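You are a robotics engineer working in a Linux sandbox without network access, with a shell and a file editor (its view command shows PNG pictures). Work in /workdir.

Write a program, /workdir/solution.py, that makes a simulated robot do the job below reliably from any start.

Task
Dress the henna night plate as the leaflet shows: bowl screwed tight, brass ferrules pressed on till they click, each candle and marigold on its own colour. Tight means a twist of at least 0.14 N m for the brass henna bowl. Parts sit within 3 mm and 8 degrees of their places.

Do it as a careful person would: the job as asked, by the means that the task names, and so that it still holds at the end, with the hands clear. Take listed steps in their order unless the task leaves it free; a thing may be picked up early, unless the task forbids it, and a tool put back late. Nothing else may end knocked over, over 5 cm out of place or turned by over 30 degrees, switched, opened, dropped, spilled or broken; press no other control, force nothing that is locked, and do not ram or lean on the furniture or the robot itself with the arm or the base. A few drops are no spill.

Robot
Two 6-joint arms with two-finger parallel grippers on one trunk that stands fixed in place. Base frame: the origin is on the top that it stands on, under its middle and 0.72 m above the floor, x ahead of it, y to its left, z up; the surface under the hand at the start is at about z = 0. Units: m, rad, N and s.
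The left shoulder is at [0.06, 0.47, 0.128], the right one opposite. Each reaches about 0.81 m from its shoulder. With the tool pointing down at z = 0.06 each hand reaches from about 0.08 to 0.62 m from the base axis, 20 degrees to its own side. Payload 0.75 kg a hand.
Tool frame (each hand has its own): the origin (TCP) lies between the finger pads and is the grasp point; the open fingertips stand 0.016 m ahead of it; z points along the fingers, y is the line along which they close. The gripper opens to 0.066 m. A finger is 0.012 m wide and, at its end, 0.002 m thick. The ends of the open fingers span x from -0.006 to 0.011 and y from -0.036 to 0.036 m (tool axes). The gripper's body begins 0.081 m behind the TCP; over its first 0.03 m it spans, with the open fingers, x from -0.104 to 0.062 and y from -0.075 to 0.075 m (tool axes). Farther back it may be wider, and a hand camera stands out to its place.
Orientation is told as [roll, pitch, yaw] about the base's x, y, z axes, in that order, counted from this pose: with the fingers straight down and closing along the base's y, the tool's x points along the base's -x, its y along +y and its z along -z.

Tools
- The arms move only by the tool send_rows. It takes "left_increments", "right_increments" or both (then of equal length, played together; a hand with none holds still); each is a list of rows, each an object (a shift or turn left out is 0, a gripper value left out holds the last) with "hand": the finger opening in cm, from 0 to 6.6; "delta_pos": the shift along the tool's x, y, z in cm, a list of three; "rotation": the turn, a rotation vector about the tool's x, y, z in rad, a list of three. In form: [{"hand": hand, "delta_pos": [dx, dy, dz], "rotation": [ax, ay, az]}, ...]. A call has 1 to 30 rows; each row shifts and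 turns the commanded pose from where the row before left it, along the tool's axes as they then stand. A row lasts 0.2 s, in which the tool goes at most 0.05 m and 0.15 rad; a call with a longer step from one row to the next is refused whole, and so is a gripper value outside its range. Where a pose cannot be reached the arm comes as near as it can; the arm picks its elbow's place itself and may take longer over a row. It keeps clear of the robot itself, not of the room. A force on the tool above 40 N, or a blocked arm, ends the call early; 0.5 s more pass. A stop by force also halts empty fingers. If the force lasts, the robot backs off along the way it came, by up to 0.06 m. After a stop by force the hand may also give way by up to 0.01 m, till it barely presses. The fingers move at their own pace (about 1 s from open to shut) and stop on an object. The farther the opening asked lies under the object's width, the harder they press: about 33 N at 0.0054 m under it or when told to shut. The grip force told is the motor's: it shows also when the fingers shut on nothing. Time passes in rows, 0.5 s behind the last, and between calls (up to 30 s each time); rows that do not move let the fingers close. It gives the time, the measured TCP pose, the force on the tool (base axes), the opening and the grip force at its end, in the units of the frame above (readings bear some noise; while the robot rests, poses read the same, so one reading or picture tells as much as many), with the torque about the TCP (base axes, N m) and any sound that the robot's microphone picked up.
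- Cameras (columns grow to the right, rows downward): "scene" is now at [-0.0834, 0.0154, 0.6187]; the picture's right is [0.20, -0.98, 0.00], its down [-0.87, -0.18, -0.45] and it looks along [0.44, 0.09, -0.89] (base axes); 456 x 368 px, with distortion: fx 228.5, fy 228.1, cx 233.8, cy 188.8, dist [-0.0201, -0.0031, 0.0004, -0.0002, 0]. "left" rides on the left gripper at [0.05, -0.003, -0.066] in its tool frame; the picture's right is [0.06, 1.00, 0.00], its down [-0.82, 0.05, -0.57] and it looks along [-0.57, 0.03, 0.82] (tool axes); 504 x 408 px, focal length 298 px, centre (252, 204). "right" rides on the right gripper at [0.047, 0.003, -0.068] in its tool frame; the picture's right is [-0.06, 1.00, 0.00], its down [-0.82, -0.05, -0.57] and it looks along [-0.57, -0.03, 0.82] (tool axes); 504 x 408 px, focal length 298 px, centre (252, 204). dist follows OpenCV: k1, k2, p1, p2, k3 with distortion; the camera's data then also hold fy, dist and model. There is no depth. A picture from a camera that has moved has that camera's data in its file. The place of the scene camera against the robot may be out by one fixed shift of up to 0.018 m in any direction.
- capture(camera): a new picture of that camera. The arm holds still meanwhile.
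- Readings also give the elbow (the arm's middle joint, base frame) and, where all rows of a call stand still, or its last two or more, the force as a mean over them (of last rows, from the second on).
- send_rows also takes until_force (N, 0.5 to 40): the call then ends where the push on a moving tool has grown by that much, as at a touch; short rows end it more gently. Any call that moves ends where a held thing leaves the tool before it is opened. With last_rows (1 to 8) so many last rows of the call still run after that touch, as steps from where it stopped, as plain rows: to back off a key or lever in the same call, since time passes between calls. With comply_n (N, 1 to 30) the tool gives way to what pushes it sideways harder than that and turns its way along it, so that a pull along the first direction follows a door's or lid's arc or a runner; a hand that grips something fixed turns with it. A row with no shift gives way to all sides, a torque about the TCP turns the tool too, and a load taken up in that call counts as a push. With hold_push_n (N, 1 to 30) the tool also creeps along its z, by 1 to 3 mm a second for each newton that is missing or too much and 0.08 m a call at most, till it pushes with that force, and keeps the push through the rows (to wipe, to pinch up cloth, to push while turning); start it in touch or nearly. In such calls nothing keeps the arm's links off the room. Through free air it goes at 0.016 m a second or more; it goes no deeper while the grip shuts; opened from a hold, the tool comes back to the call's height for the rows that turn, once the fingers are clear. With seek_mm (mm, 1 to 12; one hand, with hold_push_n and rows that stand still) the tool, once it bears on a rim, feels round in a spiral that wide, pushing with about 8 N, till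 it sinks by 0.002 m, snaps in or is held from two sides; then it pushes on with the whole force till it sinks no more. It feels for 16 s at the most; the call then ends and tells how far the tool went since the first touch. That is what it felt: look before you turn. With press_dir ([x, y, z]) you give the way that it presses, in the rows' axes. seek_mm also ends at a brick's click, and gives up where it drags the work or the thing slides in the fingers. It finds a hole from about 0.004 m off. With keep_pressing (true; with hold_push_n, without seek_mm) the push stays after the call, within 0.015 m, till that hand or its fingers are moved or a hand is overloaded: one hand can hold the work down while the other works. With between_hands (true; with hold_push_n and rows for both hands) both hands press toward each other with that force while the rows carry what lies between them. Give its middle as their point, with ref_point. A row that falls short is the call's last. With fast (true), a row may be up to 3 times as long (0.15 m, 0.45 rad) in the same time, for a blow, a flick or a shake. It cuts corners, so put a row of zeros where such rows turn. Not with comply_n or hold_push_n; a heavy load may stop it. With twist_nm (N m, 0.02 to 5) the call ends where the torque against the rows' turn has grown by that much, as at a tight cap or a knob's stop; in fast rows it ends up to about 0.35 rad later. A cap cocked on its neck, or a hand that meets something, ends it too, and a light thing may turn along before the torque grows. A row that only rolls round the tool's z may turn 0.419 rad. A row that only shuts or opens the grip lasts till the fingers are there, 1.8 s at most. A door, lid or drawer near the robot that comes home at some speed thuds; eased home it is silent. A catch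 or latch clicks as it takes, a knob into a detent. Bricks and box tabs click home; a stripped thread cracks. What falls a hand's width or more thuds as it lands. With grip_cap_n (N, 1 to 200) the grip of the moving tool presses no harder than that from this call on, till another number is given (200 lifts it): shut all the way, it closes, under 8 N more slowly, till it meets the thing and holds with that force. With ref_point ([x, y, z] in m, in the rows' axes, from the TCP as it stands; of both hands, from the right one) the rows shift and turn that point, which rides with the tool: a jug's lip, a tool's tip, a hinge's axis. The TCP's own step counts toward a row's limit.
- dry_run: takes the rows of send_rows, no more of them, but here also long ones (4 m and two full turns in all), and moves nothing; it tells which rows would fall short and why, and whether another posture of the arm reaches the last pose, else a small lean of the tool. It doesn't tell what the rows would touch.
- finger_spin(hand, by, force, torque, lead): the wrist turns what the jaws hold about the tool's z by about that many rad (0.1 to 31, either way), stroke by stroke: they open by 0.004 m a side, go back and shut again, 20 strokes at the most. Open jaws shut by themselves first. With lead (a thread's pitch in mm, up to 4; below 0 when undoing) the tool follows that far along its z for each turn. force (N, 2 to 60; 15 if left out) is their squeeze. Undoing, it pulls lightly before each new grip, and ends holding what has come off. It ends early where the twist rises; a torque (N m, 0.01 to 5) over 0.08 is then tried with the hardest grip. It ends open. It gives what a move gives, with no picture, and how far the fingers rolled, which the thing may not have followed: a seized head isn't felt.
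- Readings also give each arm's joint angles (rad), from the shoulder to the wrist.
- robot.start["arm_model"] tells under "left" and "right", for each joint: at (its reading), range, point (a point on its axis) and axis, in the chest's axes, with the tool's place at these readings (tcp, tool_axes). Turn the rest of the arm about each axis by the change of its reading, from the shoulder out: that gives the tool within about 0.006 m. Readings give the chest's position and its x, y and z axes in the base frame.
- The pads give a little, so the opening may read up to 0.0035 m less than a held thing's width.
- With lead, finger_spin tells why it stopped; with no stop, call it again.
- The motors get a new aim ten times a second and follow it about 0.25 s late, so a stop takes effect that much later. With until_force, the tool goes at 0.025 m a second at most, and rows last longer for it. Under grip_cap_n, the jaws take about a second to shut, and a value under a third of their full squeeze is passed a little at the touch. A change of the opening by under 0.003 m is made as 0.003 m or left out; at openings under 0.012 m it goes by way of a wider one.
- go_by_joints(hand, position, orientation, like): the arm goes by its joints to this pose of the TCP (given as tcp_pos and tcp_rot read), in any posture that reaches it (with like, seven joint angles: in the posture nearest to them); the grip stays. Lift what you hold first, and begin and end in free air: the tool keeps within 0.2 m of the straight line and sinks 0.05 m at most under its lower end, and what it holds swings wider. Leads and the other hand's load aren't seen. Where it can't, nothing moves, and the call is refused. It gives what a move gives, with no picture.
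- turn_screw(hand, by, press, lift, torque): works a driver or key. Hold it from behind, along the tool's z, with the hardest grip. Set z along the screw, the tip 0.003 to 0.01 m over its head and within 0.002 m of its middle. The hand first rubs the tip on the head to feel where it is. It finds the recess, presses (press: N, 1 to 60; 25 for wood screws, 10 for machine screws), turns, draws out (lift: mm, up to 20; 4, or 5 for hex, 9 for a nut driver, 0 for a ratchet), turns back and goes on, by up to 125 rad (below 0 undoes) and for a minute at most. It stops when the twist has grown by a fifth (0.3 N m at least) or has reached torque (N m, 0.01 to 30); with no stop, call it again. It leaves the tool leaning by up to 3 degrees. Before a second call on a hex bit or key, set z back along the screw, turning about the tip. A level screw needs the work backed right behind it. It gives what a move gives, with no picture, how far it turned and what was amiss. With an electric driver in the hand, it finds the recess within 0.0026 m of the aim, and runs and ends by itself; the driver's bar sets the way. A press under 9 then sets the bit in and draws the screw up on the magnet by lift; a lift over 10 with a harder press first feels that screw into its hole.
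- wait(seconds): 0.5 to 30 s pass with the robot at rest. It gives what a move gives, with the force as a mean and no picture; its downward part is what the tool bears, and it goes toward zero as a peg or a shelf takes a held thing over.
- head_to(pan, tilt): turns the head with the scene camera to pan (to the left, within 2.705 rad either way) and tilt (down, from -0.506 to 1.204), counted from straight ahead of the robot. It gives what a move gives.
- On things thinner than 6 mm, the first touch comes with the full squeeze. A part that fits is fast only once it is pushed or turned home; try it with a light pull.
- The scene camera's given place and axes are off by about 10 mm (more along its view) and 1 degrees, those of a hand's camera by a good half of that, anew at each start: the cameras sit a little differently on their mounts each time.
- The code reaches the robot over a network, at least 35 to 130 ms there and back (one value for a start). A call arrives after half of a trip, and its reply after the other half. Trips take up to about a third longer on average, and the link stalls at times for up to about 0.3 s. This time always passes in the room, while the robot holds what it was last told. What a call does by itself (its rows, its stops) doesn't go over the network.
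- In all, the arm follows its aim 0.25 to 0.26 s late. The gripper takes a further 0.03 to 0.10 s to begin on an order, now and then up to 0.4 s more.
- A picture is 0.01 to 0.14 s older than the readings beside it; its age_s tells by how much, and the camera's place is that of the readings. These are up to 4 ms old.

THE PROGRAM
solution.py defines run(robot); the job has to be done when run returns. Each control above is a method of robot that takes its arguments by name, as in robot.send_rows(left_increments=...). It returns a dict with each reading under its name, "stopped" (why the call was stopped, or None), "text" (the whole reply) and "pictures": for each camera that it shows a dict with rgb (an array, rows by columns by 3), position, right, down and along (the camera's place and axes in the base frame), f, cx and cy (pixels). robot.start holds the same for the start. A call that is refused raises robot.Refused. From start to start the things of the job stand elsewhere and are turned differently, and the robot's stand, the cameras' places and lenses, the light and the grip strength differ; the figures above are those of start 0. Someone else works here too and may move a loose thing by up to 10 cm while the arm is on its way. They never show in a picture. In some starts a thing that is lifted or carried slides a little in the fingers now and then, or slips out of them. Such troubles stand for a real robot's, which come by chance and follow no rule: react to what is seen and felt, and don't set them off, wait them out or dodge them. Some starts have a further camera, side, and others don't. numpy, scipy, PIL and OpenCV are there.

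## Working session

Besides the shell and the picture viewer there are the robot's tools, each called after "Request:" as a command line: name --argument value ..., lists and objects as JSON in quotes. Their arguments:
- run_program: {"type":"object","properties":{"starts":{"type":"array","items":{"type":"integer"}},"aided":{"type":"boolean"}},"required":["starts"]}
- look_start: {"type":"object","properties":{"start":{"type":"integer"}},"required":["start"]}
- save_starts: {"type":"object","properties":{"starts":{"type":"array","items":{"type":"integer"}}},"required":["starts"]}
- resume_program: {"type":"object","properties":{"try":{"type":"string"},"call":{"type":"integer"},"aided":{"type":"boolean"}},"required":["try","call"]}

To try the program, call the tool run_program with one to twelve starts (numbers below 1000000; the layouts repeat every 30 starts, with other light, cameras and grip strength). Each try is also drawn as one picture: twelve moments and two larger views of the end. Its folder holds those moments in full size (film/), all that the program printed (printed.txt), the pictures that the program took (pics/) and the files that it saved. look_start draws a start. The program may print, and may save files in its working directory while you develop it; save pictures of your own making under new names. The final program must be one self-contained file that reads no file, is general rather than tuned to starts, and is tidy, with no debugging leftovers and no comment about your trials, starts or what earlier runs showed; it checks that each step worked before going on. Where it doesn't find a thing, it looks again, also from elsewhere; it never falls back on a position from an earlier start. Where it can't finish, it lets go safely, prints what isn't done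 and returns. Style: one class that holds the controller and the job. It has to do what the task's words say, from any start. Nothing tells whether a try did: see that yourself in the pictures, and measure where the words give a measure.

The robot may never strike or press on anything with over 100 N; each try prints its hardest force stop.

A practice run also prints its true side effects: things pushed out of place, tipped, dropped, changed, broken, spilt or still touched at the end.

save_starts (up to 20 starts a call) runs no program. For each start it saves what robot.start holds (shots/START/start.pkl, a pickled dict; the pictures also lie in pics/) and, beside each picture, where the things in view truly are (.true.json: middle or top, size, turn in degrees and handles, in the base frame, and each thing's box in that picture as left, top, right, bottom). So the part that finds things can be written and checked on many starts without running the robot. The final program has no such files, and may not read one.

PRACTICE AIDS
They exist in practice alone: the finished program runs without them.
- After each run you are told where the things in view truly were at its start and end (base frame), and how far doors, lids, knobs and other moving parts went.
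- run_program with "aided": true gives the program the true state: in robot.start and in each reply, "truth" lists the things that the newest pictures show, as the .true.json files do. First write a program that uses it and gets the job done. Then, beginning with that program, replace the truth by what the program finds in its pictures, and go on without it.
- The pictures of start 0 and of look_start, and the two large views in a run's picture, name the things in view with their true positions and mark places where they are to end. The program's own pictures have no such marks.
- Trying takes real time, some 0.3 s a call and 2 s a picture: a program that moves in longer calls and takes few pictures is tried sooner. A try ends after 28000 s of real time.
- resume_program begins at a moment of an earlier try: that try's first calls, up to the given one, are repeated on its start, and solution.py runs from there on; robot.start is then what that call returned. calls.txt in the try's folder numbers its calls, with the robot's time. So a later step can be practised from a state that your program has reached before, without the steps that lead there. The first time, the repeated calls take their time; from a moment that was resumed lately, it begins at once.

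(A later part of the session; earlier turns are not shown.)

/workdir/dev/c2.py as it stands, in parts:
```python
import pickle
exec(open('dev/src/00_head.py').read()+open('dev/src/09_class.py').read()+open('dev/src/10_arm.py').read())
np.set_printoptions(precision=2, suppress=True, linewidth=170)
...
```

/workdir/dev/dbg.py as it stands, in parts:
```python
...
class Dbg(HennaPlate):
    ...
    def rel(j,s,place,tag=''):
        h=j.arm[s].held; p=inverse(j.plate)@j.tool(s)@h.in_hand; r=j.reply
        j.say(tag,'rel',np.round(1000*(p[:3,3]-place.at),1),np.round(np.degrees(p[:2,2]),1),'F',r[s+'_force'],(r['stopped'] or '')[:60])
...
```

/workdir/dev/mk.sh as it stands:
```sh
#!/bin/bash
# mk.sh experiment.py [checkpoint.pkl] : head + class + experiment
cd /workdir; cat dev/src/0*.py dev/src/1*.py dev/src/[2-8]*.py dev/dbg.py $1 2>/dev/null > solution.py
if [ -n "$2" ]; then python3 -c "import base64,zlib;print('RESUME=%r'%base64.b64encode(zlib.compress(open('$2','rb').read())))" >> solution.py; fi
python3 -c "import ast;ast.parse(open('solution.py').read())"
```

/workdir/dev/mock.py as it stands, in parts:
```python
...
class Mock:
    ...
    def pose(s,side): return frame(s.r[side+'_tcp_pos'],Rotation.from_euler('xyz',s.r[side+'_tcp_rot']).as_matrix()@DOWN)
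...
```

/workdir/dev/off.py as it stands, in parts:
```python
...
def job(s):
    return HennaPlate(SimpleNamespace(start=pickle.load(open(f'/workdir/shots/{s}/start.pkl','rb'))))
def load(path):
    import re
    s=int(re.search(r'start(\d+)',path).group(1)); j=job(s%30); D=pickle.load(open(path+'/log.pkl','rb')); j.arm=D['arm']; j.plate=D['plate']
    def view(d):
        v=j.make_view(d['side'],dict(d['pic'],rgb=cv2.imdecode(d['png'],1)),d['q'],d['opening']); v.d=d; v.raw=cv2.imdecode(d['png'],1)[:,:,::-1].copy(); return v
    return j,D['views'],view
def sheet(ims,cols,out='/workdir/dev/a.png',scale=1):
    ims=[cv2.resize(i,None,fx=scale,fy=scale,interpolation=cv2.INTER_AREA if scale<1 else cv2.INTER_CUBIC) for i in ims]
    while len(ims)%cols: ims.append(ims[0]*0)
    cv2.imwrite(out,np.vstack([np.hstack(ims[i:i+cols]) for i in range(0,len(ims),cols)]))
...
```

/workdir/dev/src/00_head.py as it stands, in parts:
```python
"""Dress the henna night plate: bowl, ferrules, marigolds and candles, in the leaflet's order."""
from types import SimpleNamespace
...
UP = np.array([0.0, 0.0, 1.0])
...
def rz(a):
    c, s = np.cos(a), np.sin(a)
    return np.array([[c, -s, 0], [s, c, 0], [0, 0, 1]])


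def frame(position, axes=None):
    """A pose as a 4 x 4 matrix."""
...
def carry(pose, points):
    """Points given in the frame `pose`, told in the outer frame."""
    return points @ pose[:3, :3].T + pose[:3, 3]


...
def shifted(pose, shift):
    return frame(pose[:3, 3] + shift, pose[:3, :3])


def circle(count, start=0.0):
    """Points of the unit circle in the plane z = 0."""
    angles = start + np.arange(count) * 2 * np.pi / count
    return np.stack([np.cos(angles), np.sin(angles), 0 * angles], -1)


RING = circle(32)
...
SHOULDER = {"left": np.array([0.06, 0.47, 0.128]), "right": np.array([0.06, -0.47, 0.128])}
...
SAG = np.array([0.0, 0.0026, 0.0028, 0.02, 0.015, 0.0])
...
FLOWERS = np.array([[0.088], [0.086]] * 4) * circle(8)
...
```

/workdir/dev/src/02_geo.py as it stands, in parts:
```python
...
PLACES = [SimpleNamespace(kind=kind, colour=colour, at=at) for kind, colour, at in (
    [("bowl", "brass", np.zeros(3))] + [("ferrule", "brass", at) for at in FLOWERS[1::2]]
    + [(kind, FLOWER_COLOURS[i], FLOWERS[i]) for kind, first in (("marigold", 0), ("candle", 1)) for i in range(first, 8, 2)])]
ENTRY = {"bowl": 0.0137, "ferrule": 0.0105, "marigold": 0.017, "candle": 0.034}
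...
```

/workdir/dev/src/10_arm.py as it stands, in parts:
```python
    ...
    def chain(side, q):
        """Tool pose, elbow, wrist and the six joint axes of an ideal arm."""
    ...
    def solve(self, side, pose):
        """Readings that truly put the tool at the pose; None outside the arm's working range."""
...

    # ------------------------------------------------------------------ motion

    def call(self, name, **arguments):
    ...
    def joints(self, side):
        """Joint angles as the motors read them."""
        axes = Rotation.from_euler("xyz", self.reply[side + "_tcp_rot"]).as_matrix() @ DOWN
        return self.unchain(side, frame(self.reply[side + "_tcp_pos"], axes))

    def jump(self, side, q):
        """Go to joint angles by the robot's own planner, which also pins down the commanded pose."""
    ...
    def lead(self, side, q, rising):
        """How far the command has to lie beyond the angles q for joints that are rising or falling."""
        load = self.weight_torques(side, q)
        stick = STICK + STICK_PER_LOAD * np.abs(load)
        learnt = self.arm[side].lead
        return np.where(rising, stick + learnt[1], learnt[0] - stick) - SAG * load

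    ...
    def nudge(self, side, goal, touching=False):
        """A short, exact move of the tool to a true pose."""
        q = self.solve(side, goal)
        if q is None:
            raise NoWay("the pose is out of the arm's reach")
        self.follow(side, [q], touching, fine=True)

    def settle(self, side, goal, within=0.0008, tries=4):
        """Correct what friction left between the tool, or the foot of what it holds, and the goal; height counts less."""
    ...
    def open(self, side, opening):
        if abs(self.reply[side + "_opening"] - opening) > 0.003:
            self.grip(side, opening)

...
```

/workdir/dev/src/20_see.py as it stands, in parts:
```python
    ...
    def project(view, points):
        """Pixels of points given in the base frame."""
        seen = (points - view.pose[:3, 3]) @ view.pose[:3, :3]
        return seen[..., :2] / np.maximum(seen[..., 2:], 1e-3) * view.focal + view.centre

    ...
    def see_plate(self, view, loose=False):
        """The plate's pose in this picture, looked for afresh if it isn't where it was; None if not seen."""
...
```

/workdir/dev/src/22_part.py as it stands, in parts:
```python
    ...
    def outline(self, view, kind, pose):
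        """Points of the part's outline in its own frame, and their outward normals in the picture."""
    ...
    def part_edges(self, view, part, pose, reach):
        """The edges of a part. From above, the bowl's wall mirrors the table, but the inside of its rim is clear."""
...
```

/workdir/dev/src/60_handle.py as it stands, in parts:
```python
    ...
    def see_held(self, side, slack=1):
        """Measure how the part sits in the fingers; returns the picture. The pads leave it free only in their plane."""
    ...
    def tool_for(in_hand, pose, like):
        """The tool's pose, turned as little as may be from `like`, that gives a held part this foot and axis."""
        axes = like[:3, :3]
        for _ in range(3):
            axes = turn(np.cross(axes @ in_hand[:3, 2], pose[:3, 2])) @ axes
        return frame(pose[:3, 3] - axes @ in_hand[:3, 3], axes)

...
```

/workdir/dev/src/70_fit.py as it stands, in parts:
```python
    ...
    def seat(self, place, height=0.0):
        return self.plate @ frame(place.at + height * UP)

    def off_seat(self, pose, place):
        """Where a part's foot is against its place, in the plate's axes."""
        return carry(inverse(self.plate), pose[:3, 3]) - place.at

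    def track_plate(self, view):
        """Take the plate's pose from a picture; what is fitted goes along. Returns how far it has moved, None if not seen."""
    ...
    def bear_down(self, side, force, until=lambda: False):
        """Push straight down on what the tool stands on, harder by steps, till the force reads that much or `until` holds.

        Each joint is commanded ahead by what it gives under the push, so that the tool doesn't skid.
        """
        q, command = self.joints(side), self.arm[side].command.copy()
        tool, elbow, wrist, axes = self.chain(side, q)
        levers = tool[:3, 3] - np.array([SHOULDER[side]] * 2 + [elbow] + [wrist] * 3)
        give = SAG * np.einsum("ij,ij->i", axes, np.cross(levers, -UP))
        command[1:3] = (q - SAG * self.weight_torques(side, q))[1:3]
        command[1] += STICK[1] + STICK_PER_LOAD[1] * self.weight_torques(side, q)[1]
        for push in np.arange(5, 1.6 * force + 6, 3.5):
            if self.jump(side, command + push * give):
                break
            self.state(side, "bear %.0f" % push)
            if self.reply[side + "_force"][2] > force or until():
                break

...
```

View /workdir/dev/a.png

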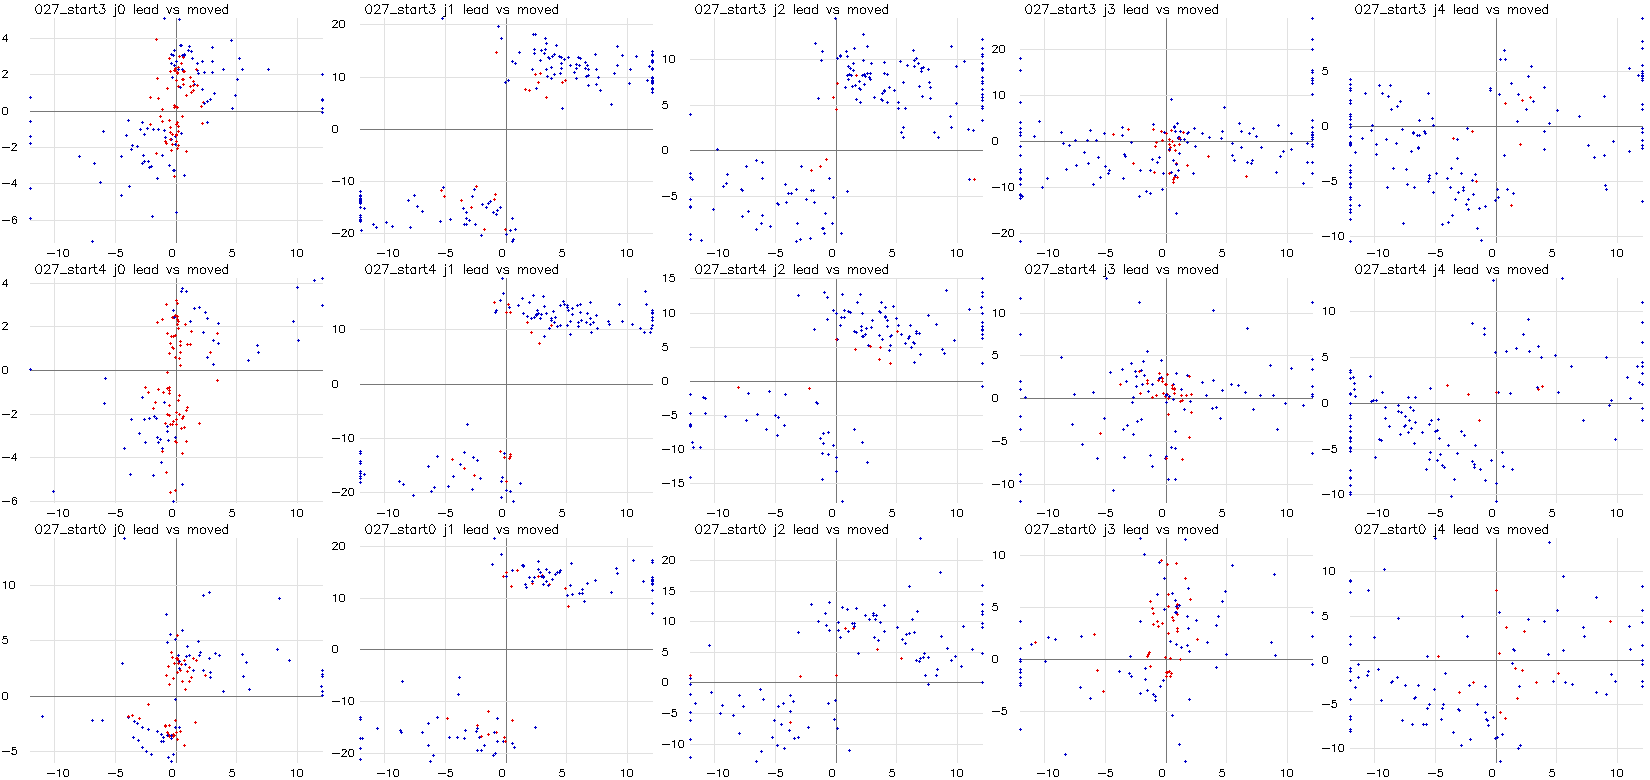

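```bash
cd /workdir && cat > dev/t14.py <<'EOF'
exec(open('/workdir/dev/off.py').read())
np.set_printoptions(precision=1,floatmode='fixed',sign=' ',formatter={'float':lambda x:'%5.1f'%x})
j=job(0); M=pickle.load(open(f'/workdir/runs/{sys.argv[1]}/log.pkl','rb'))['moves']
print('want | dcmd | moved | lead | cart err')
for m in M:
    if int(sys.argv[2])<=m['n']<=int(sys.argv[3]):
        s=m['side']; e=j.chain(s,m['q1'])[0][:3,3]-j.chain(s,m['goal'])[0][:3,3]
        print(m['n'],'FR'[not m['fine']]+' T'[m['touching']],1000*(m['goal']-m['q0'])[:5],1000*(m['c1']-m['c0'])[:5],1000*(m['q1']-m['q0'])[:5],1000*(m['c1']-m['q1'])[:5],1000*e,m['F'][2])
EOF
python3 dev/t14.py 027_start3 575 628; awk -F'[# ]' '$2>=575 && $2<=628' runs/027_start3/dbg.txt | sed 's/  */ /g' | cut -c1-90 | grep -v plate
```

```text
want | dcmd | moved | lead | cart err
576 F  [ -5.8  20.6  10.7   6.4 -25.7] [ -8.4  19.1   9.1   9.2 -21.1] [ -4.5  20.0   9.9   6.1 -22.7] [ -4.7  -4.1   0.9  12.6  -2.5] [ -0.8  -0.1   0.5] 2.5
578 F  [  1.7   5.7   6.4  -4.3 -15.1] [  8.2   5.4   6.0  -9.4 -13.6] [  2.9   6.1   9.9   1.0 -17.2] [  0.6  -4.8  -3.1   2.2   1.1] [ -1.3  -0.5  -0.7] 3.1
579 F  [ -1.1  -0.4  -3.5  -5.3   2.1] [ -5.8   0.0 -14.8  -2.7   7.5] [ -2.7   4.7  -9.7  -5.6  12.7] [ -2.4  -9.5  -8.1   5.1  -4.1] [ -0.0   0.6  -0.4] 1.4
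580 F  [  1.5  -5.1   6.2   0.3 -10.6] [  5.2 -30.9  13.0   0.0  -6.5] [ -0.4  -7.3  10.9   1.8 -13.9] [  3.1 -33.1  -6.0   3.3   3.3] [  0.3   0.8  -0.2] -3.4
581 F  [  1.9   2.2  -4.7  -1.5   3.3] [  1.0  30.7 -10.0   0.1   3.5] [  3.1   2.8  -2.4  -1.1   2.5] [  1.0  -5.2 -13.6   4.6   4.3] [ -0.9   0.1  -0.9] 0.9
582 F  [ -1.2  -0.6  -2.3  -0.4   0.8] [ -6.1 -29.6  -1.1   0.0   0.4] [ -1.5   0.6  -2.0   0.9   4.0] [ -3.7 -35.4 -12.7   3.8   0.6] [ -0.6   0.4  -0.4] -4.6
583 FT [ -0.0   3.6   2.4   1.1  -5.1] [  0.0  34.1  11.4   9.7  -4.0] [ -0.1  -0.4   5.6   6.2  -8.8] [ -3.6  -0.9  -6.8   7.2   5.5] [ -0.2  -0.7   1.4] 3.0
584 FT [ -0.0   5.8   3.7   1.8  -7.9] [  0.0   1.8   6.8   6.9 -11.7] [ -3.4   4.0   1.8  10.7  -3.5] [ -0.2  -3.2  -1.7   3.4  -2.7] [  0.5  -0.5   2.3] 5.4
585 FT [ -0.0   7.3   4.4   2.3  -9.7] [  0.0   5.5   2.5  11.2  -5.2] [ -1.9   2.2  -2.1   9.2  -2.9] [  1.7   0.1   2.9   5.5  -5.0] [  0.9  -1.5   4.9] 7.0
587 F  [  0.0 -11.0  -7.3  -3.5  15.1] [  0.0 -45.3 -22.9  -4.0  24.1] [ -0.5 -11.6  -2.1  -0.2  11.0] [  2.2 -33.6 -17.9   1.7   8.0] [ -0.5   0.2  -0.9] -5.2
588 F  [  2.8  -3.6  -1.6 -14.8   5.0] [  2.2  -3.9   1.0 -13.2   2.9] [  1.0   0.4  -3.9 -10.2   9.6] [  3.4 -37.8 -13.0  -1.3   1.3] [ -0.1   0.0  -0.6] -6.0
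590 F  [  5.3   2.5   5.7 -10.2 -14.9] [  4.4  35.4  15.0  -8.0 -14.6] [  5.5   1.1   5.7  -9.8 -14.5] [  2.3  -3.5  -3.7   0.4   1.2] [ -0.1  -0.1   0.7] 1.9
591 FT [ -0.0   4.2   2.8   1.3  -5.8] [  0.0   3.5   2.8  13.2  -5.6] [  1.2   4.0   5.4   5.5  -8.6] [  1.0  -4.0  -6.3   8.2   4.2] [ -0.9  -0.7  -0.3] 2.8
592 FT [ -0.0   3.8   2.4   1.2  -5.2] [  0.0   3.6   5.0   5.3  -7.9] [ -0.3   0.7   0.3   4.3  -2.5] [  1.4  -1.1  -1.6   9.3  -1.2] [  0.1  -0.7   2.3] 4.5
593 FT [ -0.0   7.9   4.8   2.6 -10.6] [  0.0   4.8   2.8   5.6  -7.9] [ -1.7   1.7   1.1  10.1  -3.6] [  3.1   2.1   0.1   4.8  -5.5] [  0.2  -1.1   4.9] 8.6
595 F  [  0.0 -11.2  -7.4  -3.7  15.4] [  0.0 -49.1 -21.6  -7.6  24.6] [  1.5 -13.8  -3.2  -3.5  11.7] [  1.6 -33.2 -18.3   0.6   7.3] [ -0.8  -0.1  -0.0] -4.4
596 F  [-11.3   3.0  -4.7  -3.2  13.7] [-17.0  32.1  -2.5  -3.1  12.0] [-13.5   3.6  -9.0  -6.4  15.0] [ -1.8  -4.8 -11.9   3.9   4.3] [  1.8   0.3   0.6] 0.1
597 F  [  2.2  -0.6   4.3   3.2  -1.3] [  6.3   0.0  12.5  11.8  -4.0] [  1.3   0.5   3.2  11.6  -2.3] [  3.3  -5.3  -2.5   4.2   2.6] [  0.1  -1.3   0.6] 2.4
599 F  [ -7.5   9.3   9.8  18.0  -4.4] [-13.7  10.1   9.3  23.5  -5.3] [ -7.9  15.7   2.3  18.5   0.1] [ -2.5 -10.8   4.5   9.2  -2.8] [  0.7  -0.7  -0.8] 1.5
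600 F  [  0.4  -6.3   7.6  -0.5  -4.5] [  0.0 -30.1   3.0   0.0  -2.3] [ -0.3  -2.0   6.5   3.5  -1.8] [ -2.1 -38.8   1.0   5.7  -3.2] [ -0.4  -0.1  -1.2] -4.1
601 F  [  0.7  -4.3   1.1  -4.0  -2.7] [  5.7  -2.1   0.5  -7.2  -1.3] [  0.5  -6.9   5.1  -4.9  -3.7] [  3.0 -34.1  -3.6   3.4  -0.9] [ -0.4   0.8   0.0] -4.0
602 F  [  0.2   2.6  -4.0   0.9   1.0] [  0.0  29.2 -14.3   7.0   7.0] [  0.4   0.8  -1.1   5.6   0.3] [  2.6  -5.7 -16.8   4.8   5.9] [ -0.8  -0.3   0.5] 1.0
603 F  [ -0.2   1.8  -2.9  -4.7   0.8] [  0.0   0.9  -1.5  -6.5   0.0] [  0.2   0.6  -1.0  -0.3   0.8] [  2.4  -5.4 -17.2  -1.5   5.1] [ -0.8  -0.4   0.5] 0.8
604 FT [ -0.0   4.2   2.6   1.3  -5.5] [  0.0   3.6  20.2  12.2 -11.9] [  0.7   5.6   0.9  -0.1  -2.3] [  1.8  -7.4   2.1  10.9  -4.5] [ -0.4   0.1  -0.2] 1.6
605 FT [ -0.0   3.9   2.3   1.2  -5.0] [  0.0   5.3   0.6  -0.2  -1.7] [ -2.1   0.0   2.6   6.3  -2.2] [  3.8  -2.1   0.1   4.4  -4.1] [  0.2  -0.1   2.3] 7.3
606 FT [ -0.0   8.0   4.5   2.6 -10.1] [  0.0   4.1   4.8   7.6  -7.2] [  0.2   1.1  -1.5   3.0  -1.4] [  3.6   0.9   6.4   9.0  -9.9] [  0.2  -0.9   5.1] 8.3
608 F  [  0.0 -11.1  -6.9  -3.6  14.5] [  0.0 -47.3 -29.7 -11.7  29.5] [  0.6  -9.4 -11.8  -4.8  18.7] [  3.0 -37.1 -11.4   2.1   0.9] [  0.1  -0.5   0.5] -5.4
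609 F  [  2.9  -0.7  -2.1 -12.6  -4.0] [  2.7   0.1  -4.6 -13.2  -6.4] [  3.0  -3.5  -0.8 -10.1  -6.3] [  2.7 -33.5 -15.2  -1.1   0.9] [  0.0  -0.5   1.1] -4.2
611 F  [ -3.1  12.6   4.5  10.6  -4.8] [ -8.5  40.1  20.2  21.1  -5.9] [ -3.7   9.1   9.4  11.7  -7.7] [ -2.1  -2.5  -4.4   8.4   2.7] [ -0.3   0.5   0.4] 4.5
612 FT [ -0.0   4.1   2.5   1.3  -5.3] [  0.0   2.4   4.9   1.8  -6.8] [ -0.3   4.8   2.0   2.4  -2.8] [ -1.8  -4.9  -1.5   7.9  -1.2] [ -0.3   0.1   0.0] 4.2
613 FT [ -0.0   4.2   2.4   1.3  -5.3] [  0.0   4.9   1.9   2.4  -2.7] [ -3.0  -0.5   3.9   8.9  -3.2] [  1.1   0.4  -3.5   1.4  -0.7] [  0.3  -0.1   2.6] 7.0
614 FT [ -0.0   8.4   4.6   2.7 -10.4] [  0.0   3.7   6.2  10.3  -8.3] [ -2.2   1.2   0.1   6.1  -1.3] [  3.3   2.9   2.5   5.5  -7.7] [  0.6  -0.4   5.2] 9.7
616 F  [  0.0 -11.3  -6.8  -3.7  14.5] [  0.0 -50.4 -23.8  -8.9  25.2] [  0.3 -10.9  -6.0  -1.6  14.7] [  3.0 -36.6 -15.3  -1.7   2.8] [ -0.5  -0.2  -0.1] -5.9
617 F  [  5.7 -10.8   9.4 -21.0  -9.9] [  5.4 -10.5  22.7 -20.1 -11.6] [  4.5 -12.3   7.0 -22.5  -3.6] [  3.9 -34.7   0.4   0.7  -5.2] [  0.1   0.6   1.4] -2.7
619 F  [ 11.5   5.3   8.9 -14.7 -27.7] [ 11.0  35.9   7.7 -15.7 -24.4] [ 14.2   6.5   6.8 -17.5 -24.8] [  0.7  -5.4   1.3   2.5  -4.9] [ -0.9  -0.3  -0.2] 3.2
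620 F  [ -2.7  -1.2   2.1   2.9  -2.9] [ -5.7 -31.3   1.1   9.0  -1.4] [ -2.0   0.8   2.8   0.8  -3.1] [ -3.0 -37.5  -0.5  10.8  -3.2] [ -0.3   0.4  -1.3] -4.2
621 F  [ -0.6  -2.0  -0.7   2.0   0.2] [ -0.3   0.0 -15.1   1.0   0.0] [ -2.7  -0.1  -6.0   7.1   1.2] [ -0.6 -37.4  -9.6   4.7  -4.5] [  1.4  -1.1   1.0] -5.3
622 F  [  2.1  -1.9   5.3  -5.1  -1.1] [  4.7  -0.9  14.8  -8.6   0.1] [  0.4  -7.5  11.3  -1.3  -6.3] [  3.6 -30.8  -6.1  -2.7   1.9] [  0.3   0.3   1.2] -2.5
623 F  [  1.6   5.6  -6.0  -3.8   5.2] [  0.8  31.7 -14.8  -1.9   6.0] [  2.3   5.2  -2.9  -5.4   1.3] [  2.1  -4.4 -17.9   0.9   6.6] [ -0.1   0.3  -0.9] 0.3
624 FT [ -0.0   5.3   3.2   1.8  -6.9] [  0.0   5.1  18.0   8.0 -16.8] [  0.6   1.7   0.4   3.6  -6.6] [  1.5  -1.0  -0.4   5.3  -3.6] [  0.4  -1.2   2.5] 7.8
625 FT [ -0.0   9.4   5.4   3.3 -12.1] [  0.0   5.8   2.7   5.1 -11.8] [ -1.5   1.1   1.4   8.2  -1.3] [  3.1   3.7   1.0   2.2 -14.1] [ -0.1  -0.6   5.7] 10.7
627 F  [  0.0 -11.4  -7.2  -4.0  15.1] [  0.0 -48.6 -24.7  -6.0  33.8] [  1.2  -7.8 -12.5  -7.4  18.8] [  1.9 -37.1 -11.2   3.6   1.0] [  0.1  -0.4  -0.5] -5.0
628 F  [-21.2  11.0   2.6  55.1  21.6] [-25.8  43.5  10.7  59.3  23.8] [-23.4  10.7   0.8  54.6  19.7] [ -0.6  -4.3  -1.3   8.2   5.0] [  1.6   0.0   0.4] 3.1
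#575 t943 held ferrule [9.3 0.2 9.9] [-0.523 -0.003 -0.852] q 0.75 op 0.0251
#576 t944 over rel [ 0.8 0.2 18. ] [-0.1 0.1] F [0.8, -0.5, 2.5] 
#577 t944 held ferrule [9.4 0.2 9.8] [-0.517 -0.004 -0.856] q 0.54 op 0.0251
#582 t948 over rel [ 0.8 -0.3 12.6] [-0.2 0. ] F [-0.2, -0.9, -4.6] 
#583 t949 z10.2 rel [ 0.9 0.5 11.6] [-0.2 -0.2] F [-0.3, -0.3, 3.0] 
#584 t950 z7.9 rel [ 0.5 1.2 10.1] [-0.5 -0.7] F [0.7, -0.2, 5.4] 
#585 t951 z5.5 rel [-0.5 2.8 10.4] [-0.5 -1.2] F [1.6, 0.2, 7.0] 
#586 t951 held ferrule [9.4 0.2 9.8] [-0.527 -0.003 -0.85 ] q 0.67 op 0.0251
#586 t951 sunk rel [-0.2 2.7 10.3] [-0. -0.8] F [1.6, 0.2, 7.0] 
#588 t953 over rel [ 1. 0.8 16.8] [-0.3 -0.1] F [0.8, -0.6, -6.0] 
#589 t953 held ferrule [9.4 0.2 9.8] [-0.522 -0.004 -0.853] q 0.54 op 0.0251
#590 t954 over rel [ 0.8 0.9 13.7] [ 0. -0.1] F [0.6, -1.1, 1.9] 
#591 t955 z11.0 rel [ 1.6 1.8 10.7] [-0. -0.2] F [1.9, -1.6, 2.8] 
#592 t956 z8.2 rel [ 1.5 2.5 10.6] [-0.1 -0.4] F [1.2, 0.5, 4.5] 
#593 t956 z5.5 rel [ 1.3 3.8 10.3] [-0.2 -0.9] F [0.1, 0.8, 8.6] 
#594 t956 held ferrule [9.5 0.2 9.7] [-0.534 -0.003 -0.845] q 0.66 op 0.0251
#594 t956 sunk rel [ 1.2 3.7 10.2] [ 0.3 -0.3] F [0.1, 0.8, 8.6] 
#597 t959 over rel [-0.9 0.8 18. ] [-0.1 -0.4] F [1.1, -0.4, 2.4] 
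#598 t959 held ferrule [9.4 0.1 9.3] [-0.553 -0.003 -0.833] q 0.61 op 0.0251
#603 t964 over rel [ 0.1 -0.1 13.5] [-0.1 -0.2] F [-5.0, 5.0, 0.8] 
#604 t964 z10.8 rel [ 0.6 -0.2 10.6] [-0.2 -0.1] F [-1.0, 0.3, 1.6] 
#605 t965 z8.2 rel [ 0.5 -0.1 10.5] [-0.4 -0.3] F [2.8, -0.7, 7.3] 
#606 t966 z5.5 rel [ 0.2 0.9 10.6] [-0.4 -0.5] F [1.1, 1.6, 8.3] 
#607 t966 held ferrule [9.5 0.2 9.5] [-0.551 -0.002 -0.834] q 0.64 op 0.0251
#607 t966 sunk rel [ 0.6 0.8 10.4] [-0.5 -0.5] F [1.1, 1.6, 8.3] 
#609 t968 over rel [-1. 1.4 18.6] [ 0.2 -0.3] F [3.4, -1.6, -4.2] 
#610 t968 held ferrule [9.5 0.1 8.9] [-0.561 -0. -0.828] q 0.58 op 0.0251
#611 t969 over rel [-0.5 0.3 13.4] [ 0.1 -0.1] F [1.0, -0.2, 4.5] 
#612 t970 z10.7 rel [-0. 0.2 10.7] [-0.1 -0.1] F [1.0, -0.6, 4.2] 
#613 t971 z8.1 rel [-0.2 0.4 10.7] [-0.3 -0.4] F [1.5, 0.3, 7.0] 
#614 t972 z5.5 rel [-0.7 0.8 10.7] [-0.5 -0.7] F [1.0, 1.6, 9.7] 
#615 t972 held ferrule [9.5 0.2 9.5] [-0.556 -0.001 -0.831] q 0.64 op 0.0251
#615 t972 sunk rel [-0.2 1.4 10.3] [-0.7 -0.9] F [1.0, 1.6, 9.7] 
#617 t974 over rel [ 0.8 -1.4 18.9] [-0.2 0.1] F [8.3, -6.4, -2.7] 
#618 t974 held ferrule [9.8 0.1 7.9] [-0.537 0.001 -0.844] q 0.52 op 0.0251
#623 t978 over rel [ 0.9 -1. 12.1] [0.1 0.1] F [-6.0, 5.8, 0.3] 
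#624 t979 z8.8 rel [ 0.2 0.3 11.3] [ 0.3 -0.2] F [2.1, 1.2, 7.8] 
#625 t980 z5.5 rel [ 0.4 1. 11.2] [-0. -0.4] F [-3.5, 4.5, 10.7] 
#626 t980 held ferrule [9.6 0.1 9. ] [-0.589 0. -0.808] q 0.64 op 0.0249
#626 t980 sunk rel [ 0.3 0.7 10.2] [2.3 2.2] F [-3.5, 4.5, 10.7] 
```

```bash
cd /workdir && cat > dev/zv.py <<'EOF'
# zv.py run n... : zoom on the held part, with studs / sockets drawn
exec(open('/workdir/dev/off.py').read())
j,V,view=load('/workdir/runs/'+sys.argv[1]); ims=[]
for n in sys.argv[2:]:
    k=[i for i,d in enumerate(V) if d['n']==int(n)][0]; d=V[k]; v=view(d); j.plate=d['plate']; pl=j.see_plate(v)
    if pl is not None: j.plate=pl
    kind,col,ih=d['held']; part=SimpleNamespace(kind=kind,colour=col,in_hand=ih,pose=None); j.arm[v.side].held=part; j.look=lambda s:v; j.say=lambda *a:print(n,*a)
    try: j.see_held(v.side)
    except Trouble as e: print(e)
    S=3; size=75; c=j.project(v,carry(part.pose,0.008*UP)); M=np.array([[S,0,-S*(c[0]-size)],[0,S,-S*(c[1]-size)]],float)
    im=cv2.warpAffine(v.raw,M,(2*size*S,)*2,flags=cv2.INTER_CUBIC); im=(255*(im/255)**0.7).astype(np.uint8)
    def dots(P,col):
        for p in j.project(v,P): cv2.circle(im,tuple(int(round(x)) for x in M@np.r_[p,1]),1,col,-1)
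    dots(carry(part.pose,j.outline(v,kind,part.pose)[0]),(255,255,0))
    pts,nn,px,w=j.part_edges(v,part,part.pose,2)
    for p,ww in zip(px,w): cv2.circle(im,tuple(int(round(x)) for x in M@np.r_[p,1]),1,(0,0,255) if ww>0.5 else (255,0,255),-1)
    at=FLOWERS[np.linalg.norm(carry(j.plate,FLOWERS)-part.pose[:3,3],axis=1).argmin()]
    r={'ferrule':0.003,'marigold':0.0035,'candle':0.0138,'bowl':0.003}[kind]
    dots(carry(j.plate,at+r*RING[::2]+ENTRY[kind]*UP),(0,255,0))
    im=im[::-1,::-1].copy(); cv2.putText(im,n,(4,20),0,0.6,(0,0,255),2); ims.append(im)
sheet(ims,min(len(ims),4))
EOF
grep "held ferrule" runs/027_start3/dbg.txt | awk -F'[# ]' '$2>=555 && $2<=580' | cut -c1-100; python3 dev/zv.py 027_start3 575 577 607 618
```

```text
#572 t931 held ferrule [ 9.4  0.2 10. ] [-0.516 -0.003 -0.856] q 0.76 op 0.0251
#575 t943 held ferrule [9.3 0.2 9.9] [-0.523 -0.003 -0.852] q 0.75 op 0.0251
#577 t944 held ferrule [9.4 0.2 9.8] [-0.517 -0.004 -0.856] q 0.54 op 0.0251
575 held ferrule [9.3 0.2 9.9] [-0.523 -0.003 -0.852] q 0.75 op 0.0251
577 held ferrule [9.4 0.2 9.8] [-0.517 -0.004 -0.856] q 0.54 op 0.0251
607 held ferrule [9.5 0.2 9.5] [-0.551 -0.002 -0.834] q 0.64 op 0.0251
618 held ferrule [9.8 0.1 7.9] [-0.537  0.001 -0.844] q 0.52 op 0.0251
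```

View /workdir/dev/a.png

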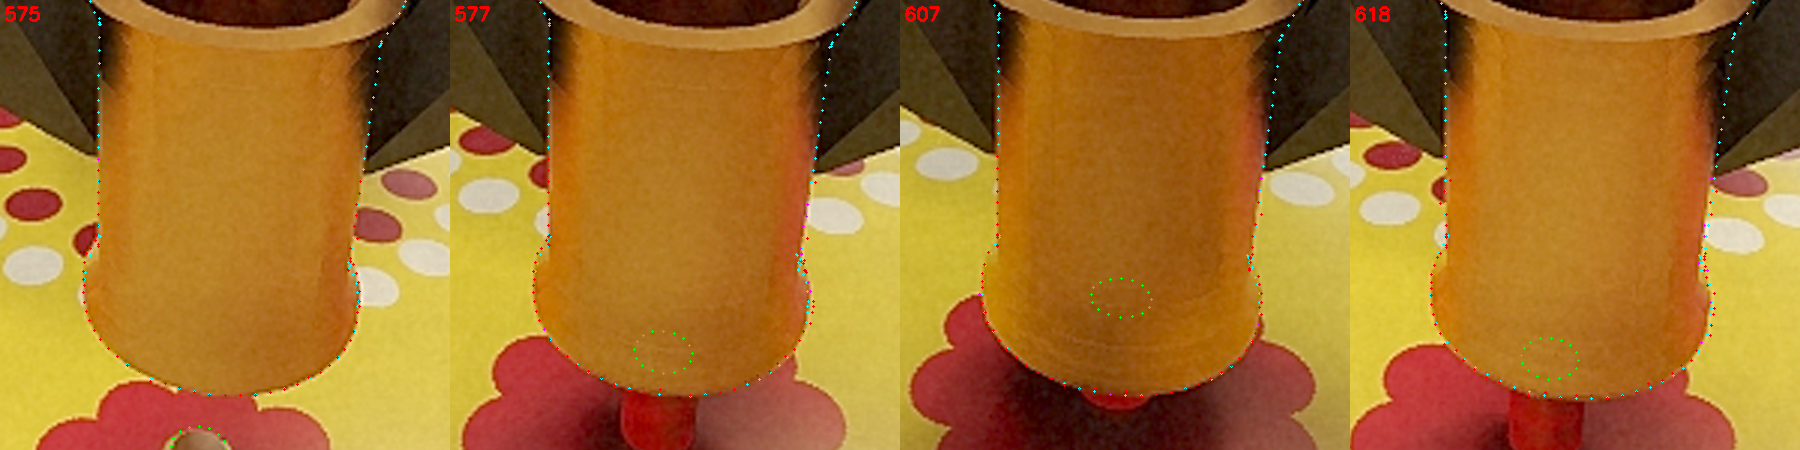

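```bash
cd /workdir && python3 - <<'EOF'
def sub(path, old, new, count=1):
    s=open(path).read(); assert s.count(old)>=1, (path, old); open(path,'w').write(s.replace(old,new,count))
A='dev/src/10_arm.py'
sub(A,'''    # ------------------------------------------------------------------ motion
''','''    def give(self, side, q):
        """How far each joint yields for each newton with which the tool pushes straight down."""
        tool, elbow, wrist, axes = self.chain(side, q)
        levers = tool[:3, 3] - np.array([SHOULDER[side]] * 2 + [elbow] + [wrist] * 3)
        return SAG * np.einsum("ij,ij->i", axes, np.cross(levers, -UP))

    # ------------------------------------------------------------------ motion
''')
F='dev/src/70_fit.py'
sub(F,'''        tool, elbow, wrist, axes = self.chain(side, q)
        levers = tool[:3, 3] - np.array([SHOULDER[side]] * 2 + [elbow] + [wrist] * 3)
        give = SAG * np.einsum("ij,ij->i", axes, np.cross(levers, -UP))
''','')
sub(F,'command + push * give','command + push * self.give(side, q)')
EOF
cat > dev/e10.py <<'EOF'
def rub(j,s,place,centre,push=4):
    part=j.arm[s].held; entry=ENTRY[part.kind]; like=j.tool(s)
    top=j.off_seat(j.tool(s)@part.in_hand,place)[2]
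    for k in range(18):
        a=np.sqrt(k)*4.1; r=0.00075*np.sqrt(k)
        goal=j.tool_for(part.in_hand,j.plate@frame(place.at+centre+r*rz(a)[:,0]+(top-0.0005)*UP),like)
        q=j.solve(s,goal); now=j.joints(s); rising=q>now; rising[1]=True
        j.jump(s,q+j.lead(s,q,rising)+push*j.give(s,q)); j.rel(s,place,'rub%d'%k)
        if j.off_seat(j.tool(s)@part.in_hand,place)[2]<top-0.0015: return k
@guarded
def run(j):
    s='left'; part=j.arm[s].held; place=min([p for p in PLACES if p.kind=='ferrule'],key=lambda p:np.linalg.norm(j.seat(p)[:3,3]-j.tool(s)[:3,3])); entry=ENTRY['ferrule']
    for mode in ('rub','seek'):
      for off in [(0,0),(1.5,0),(0,1.5),(-1.5,0),(0,-1.5),(2,2)]:
        off=np.r_[off,0]/1000
        for h,w,n in ((0.007,0.001,2),(0.0025,0.0008,2)):
            j.settle(s,j.tool_for(part.in_hand,j.plate@frame(place.at+off+(entry+h)*UP),j.tool(s)),w,n)
            if h>0.005: j.track_plate(j.see_held(s))
        j.rel(s,place,'over')
        if mode=='rub':
            j.nudge(s,j.tool_for(part.in_hand,j.plate@frame(place.at+off+(entry-0.0005)*UP),j.tool(s)),True); j.rel(s,place,'touch')
            k=rub(j,s,place,off)
        else:
            d=(j.tool(s)[:3,:3].T@-UP).tolist()
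            j.call('send_rows',left_increments=[{}]*3,hold_push_n=6,seek_mm=3,press_dir=d); k=j.reply['stopped']; j.rel(s,place,'seek'); j.arm[s].command=j.joints(s)
        j.track_plate(j.see_held(s)); j.rel(s,place,'RESULT %s %s %s'%(mode,off*1000,k))
        z=j.off_seat(part.pose,place)[2]
        j.nudge(s,shifted(j.tool(s),(entry+0.004-z)*UP),True)
EOF
dev/mk.sh dev/e10.py runs/027_start3/ck648.pkl
```

```text
(no output)
```

Request:
resume_program --try "027_start3" --call 648 --aided true

```text
start 3: the program ran to its end; ended at 1157 s after 141 calls; force stops 0; side effects: henna ferrule is still touched; picture: runs/028_start3/film.png
truly, at the start (base frame, m): henna night plate middle [0.245, 0.022, 0.011], turned 173.0 degrees; candle middle [0.385, -0.195, 0.039], turned 180.0 degrees; plastic marigold middle [0.247, 0.361, 0.018], turned -114.0 degrees; candle middle [0.445, -0.195, 0.039], turned 180.0 degrees; plastic marigold middle [0.361, 0.18, 0.018], turned -103.0 degrees; candle middle [0.385, -0.255, 0.039], turned 180.0 degrees; plastic marigold middle [0.174, 0.292, 0.018], turned 131.0 degrees; candle middle [0.445, -0.255, 0.039], turned 180.0 degrees; plastic marigold middle [0.129, 0.213, 0.018], turned -90.0 degrees; brass henna bowl middle [0.379, 0.374, 0.025], turned -44.0 degrees; candle ferrule middle [0.475, -0.356, 0.013], turned 28.0 degrees; candle ferrule middle [0.275, -0.29, 0.013], turned 105.0 degrees; candle ferrule middle [0.436, -0.105, 0.013], turned 56.0 degrees; candle ferrule middle [0.39, -0.362, 0.013], turned 92.0 degrees; leaflet middle [0.609, 0.054, 0.133], turned -94.0 degrees; lac bangle middle [0.32, -0.445, 0.006], turned -90.0 degrees
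truly, at the end (base frame, m): henna night plate middle [0.245, 0.022, 0.011], turned 174.0 degrees; candle middle [0.385, -0.195, 0.039], turned 180.0 degrees; plastic marigold middle [0.247, 0.361, 0.018], turned -114.0 degrees; candle middle [0.445, -0.195, 0.039], turned 180.0 degrees; candle middle [0.385, -0.255, 0.039], turned 180.0 degrees; plastic marigold middle [0.174, 0.292, 0.018], turned 131.0 degrees; candle middle [0.445, -0.255, 0.039], turned 180.0 degrees; plastic marigold middle [0.129, 0.213, 0.018], turned -90.0 degrees; brass henna bowl middle [0.245, 0.022, 0.029], turned -105.0 degrees; candle ferrule middle [0.3, -0.045, 0.021], turned 1.0 degrees; candle ferrule middle [0.31, 0.074, 0.037], turned -88.0 degrees; candle ferrule middle [0.179, -0.033, 0.021], turned -101.0 degrees; candle ferrule middle [0.19, 0.088, 0.021], turned -68.0 degrees; lac bangle middle [0.32, -0.445, 0.006], turned -90.0 degrees; lac bangle middle [0.225, -0.445, 0.006], turned -90.0 degrees; kara bangle middle [0.32, -0.54, 0.008], turned -90.0 degrees
```

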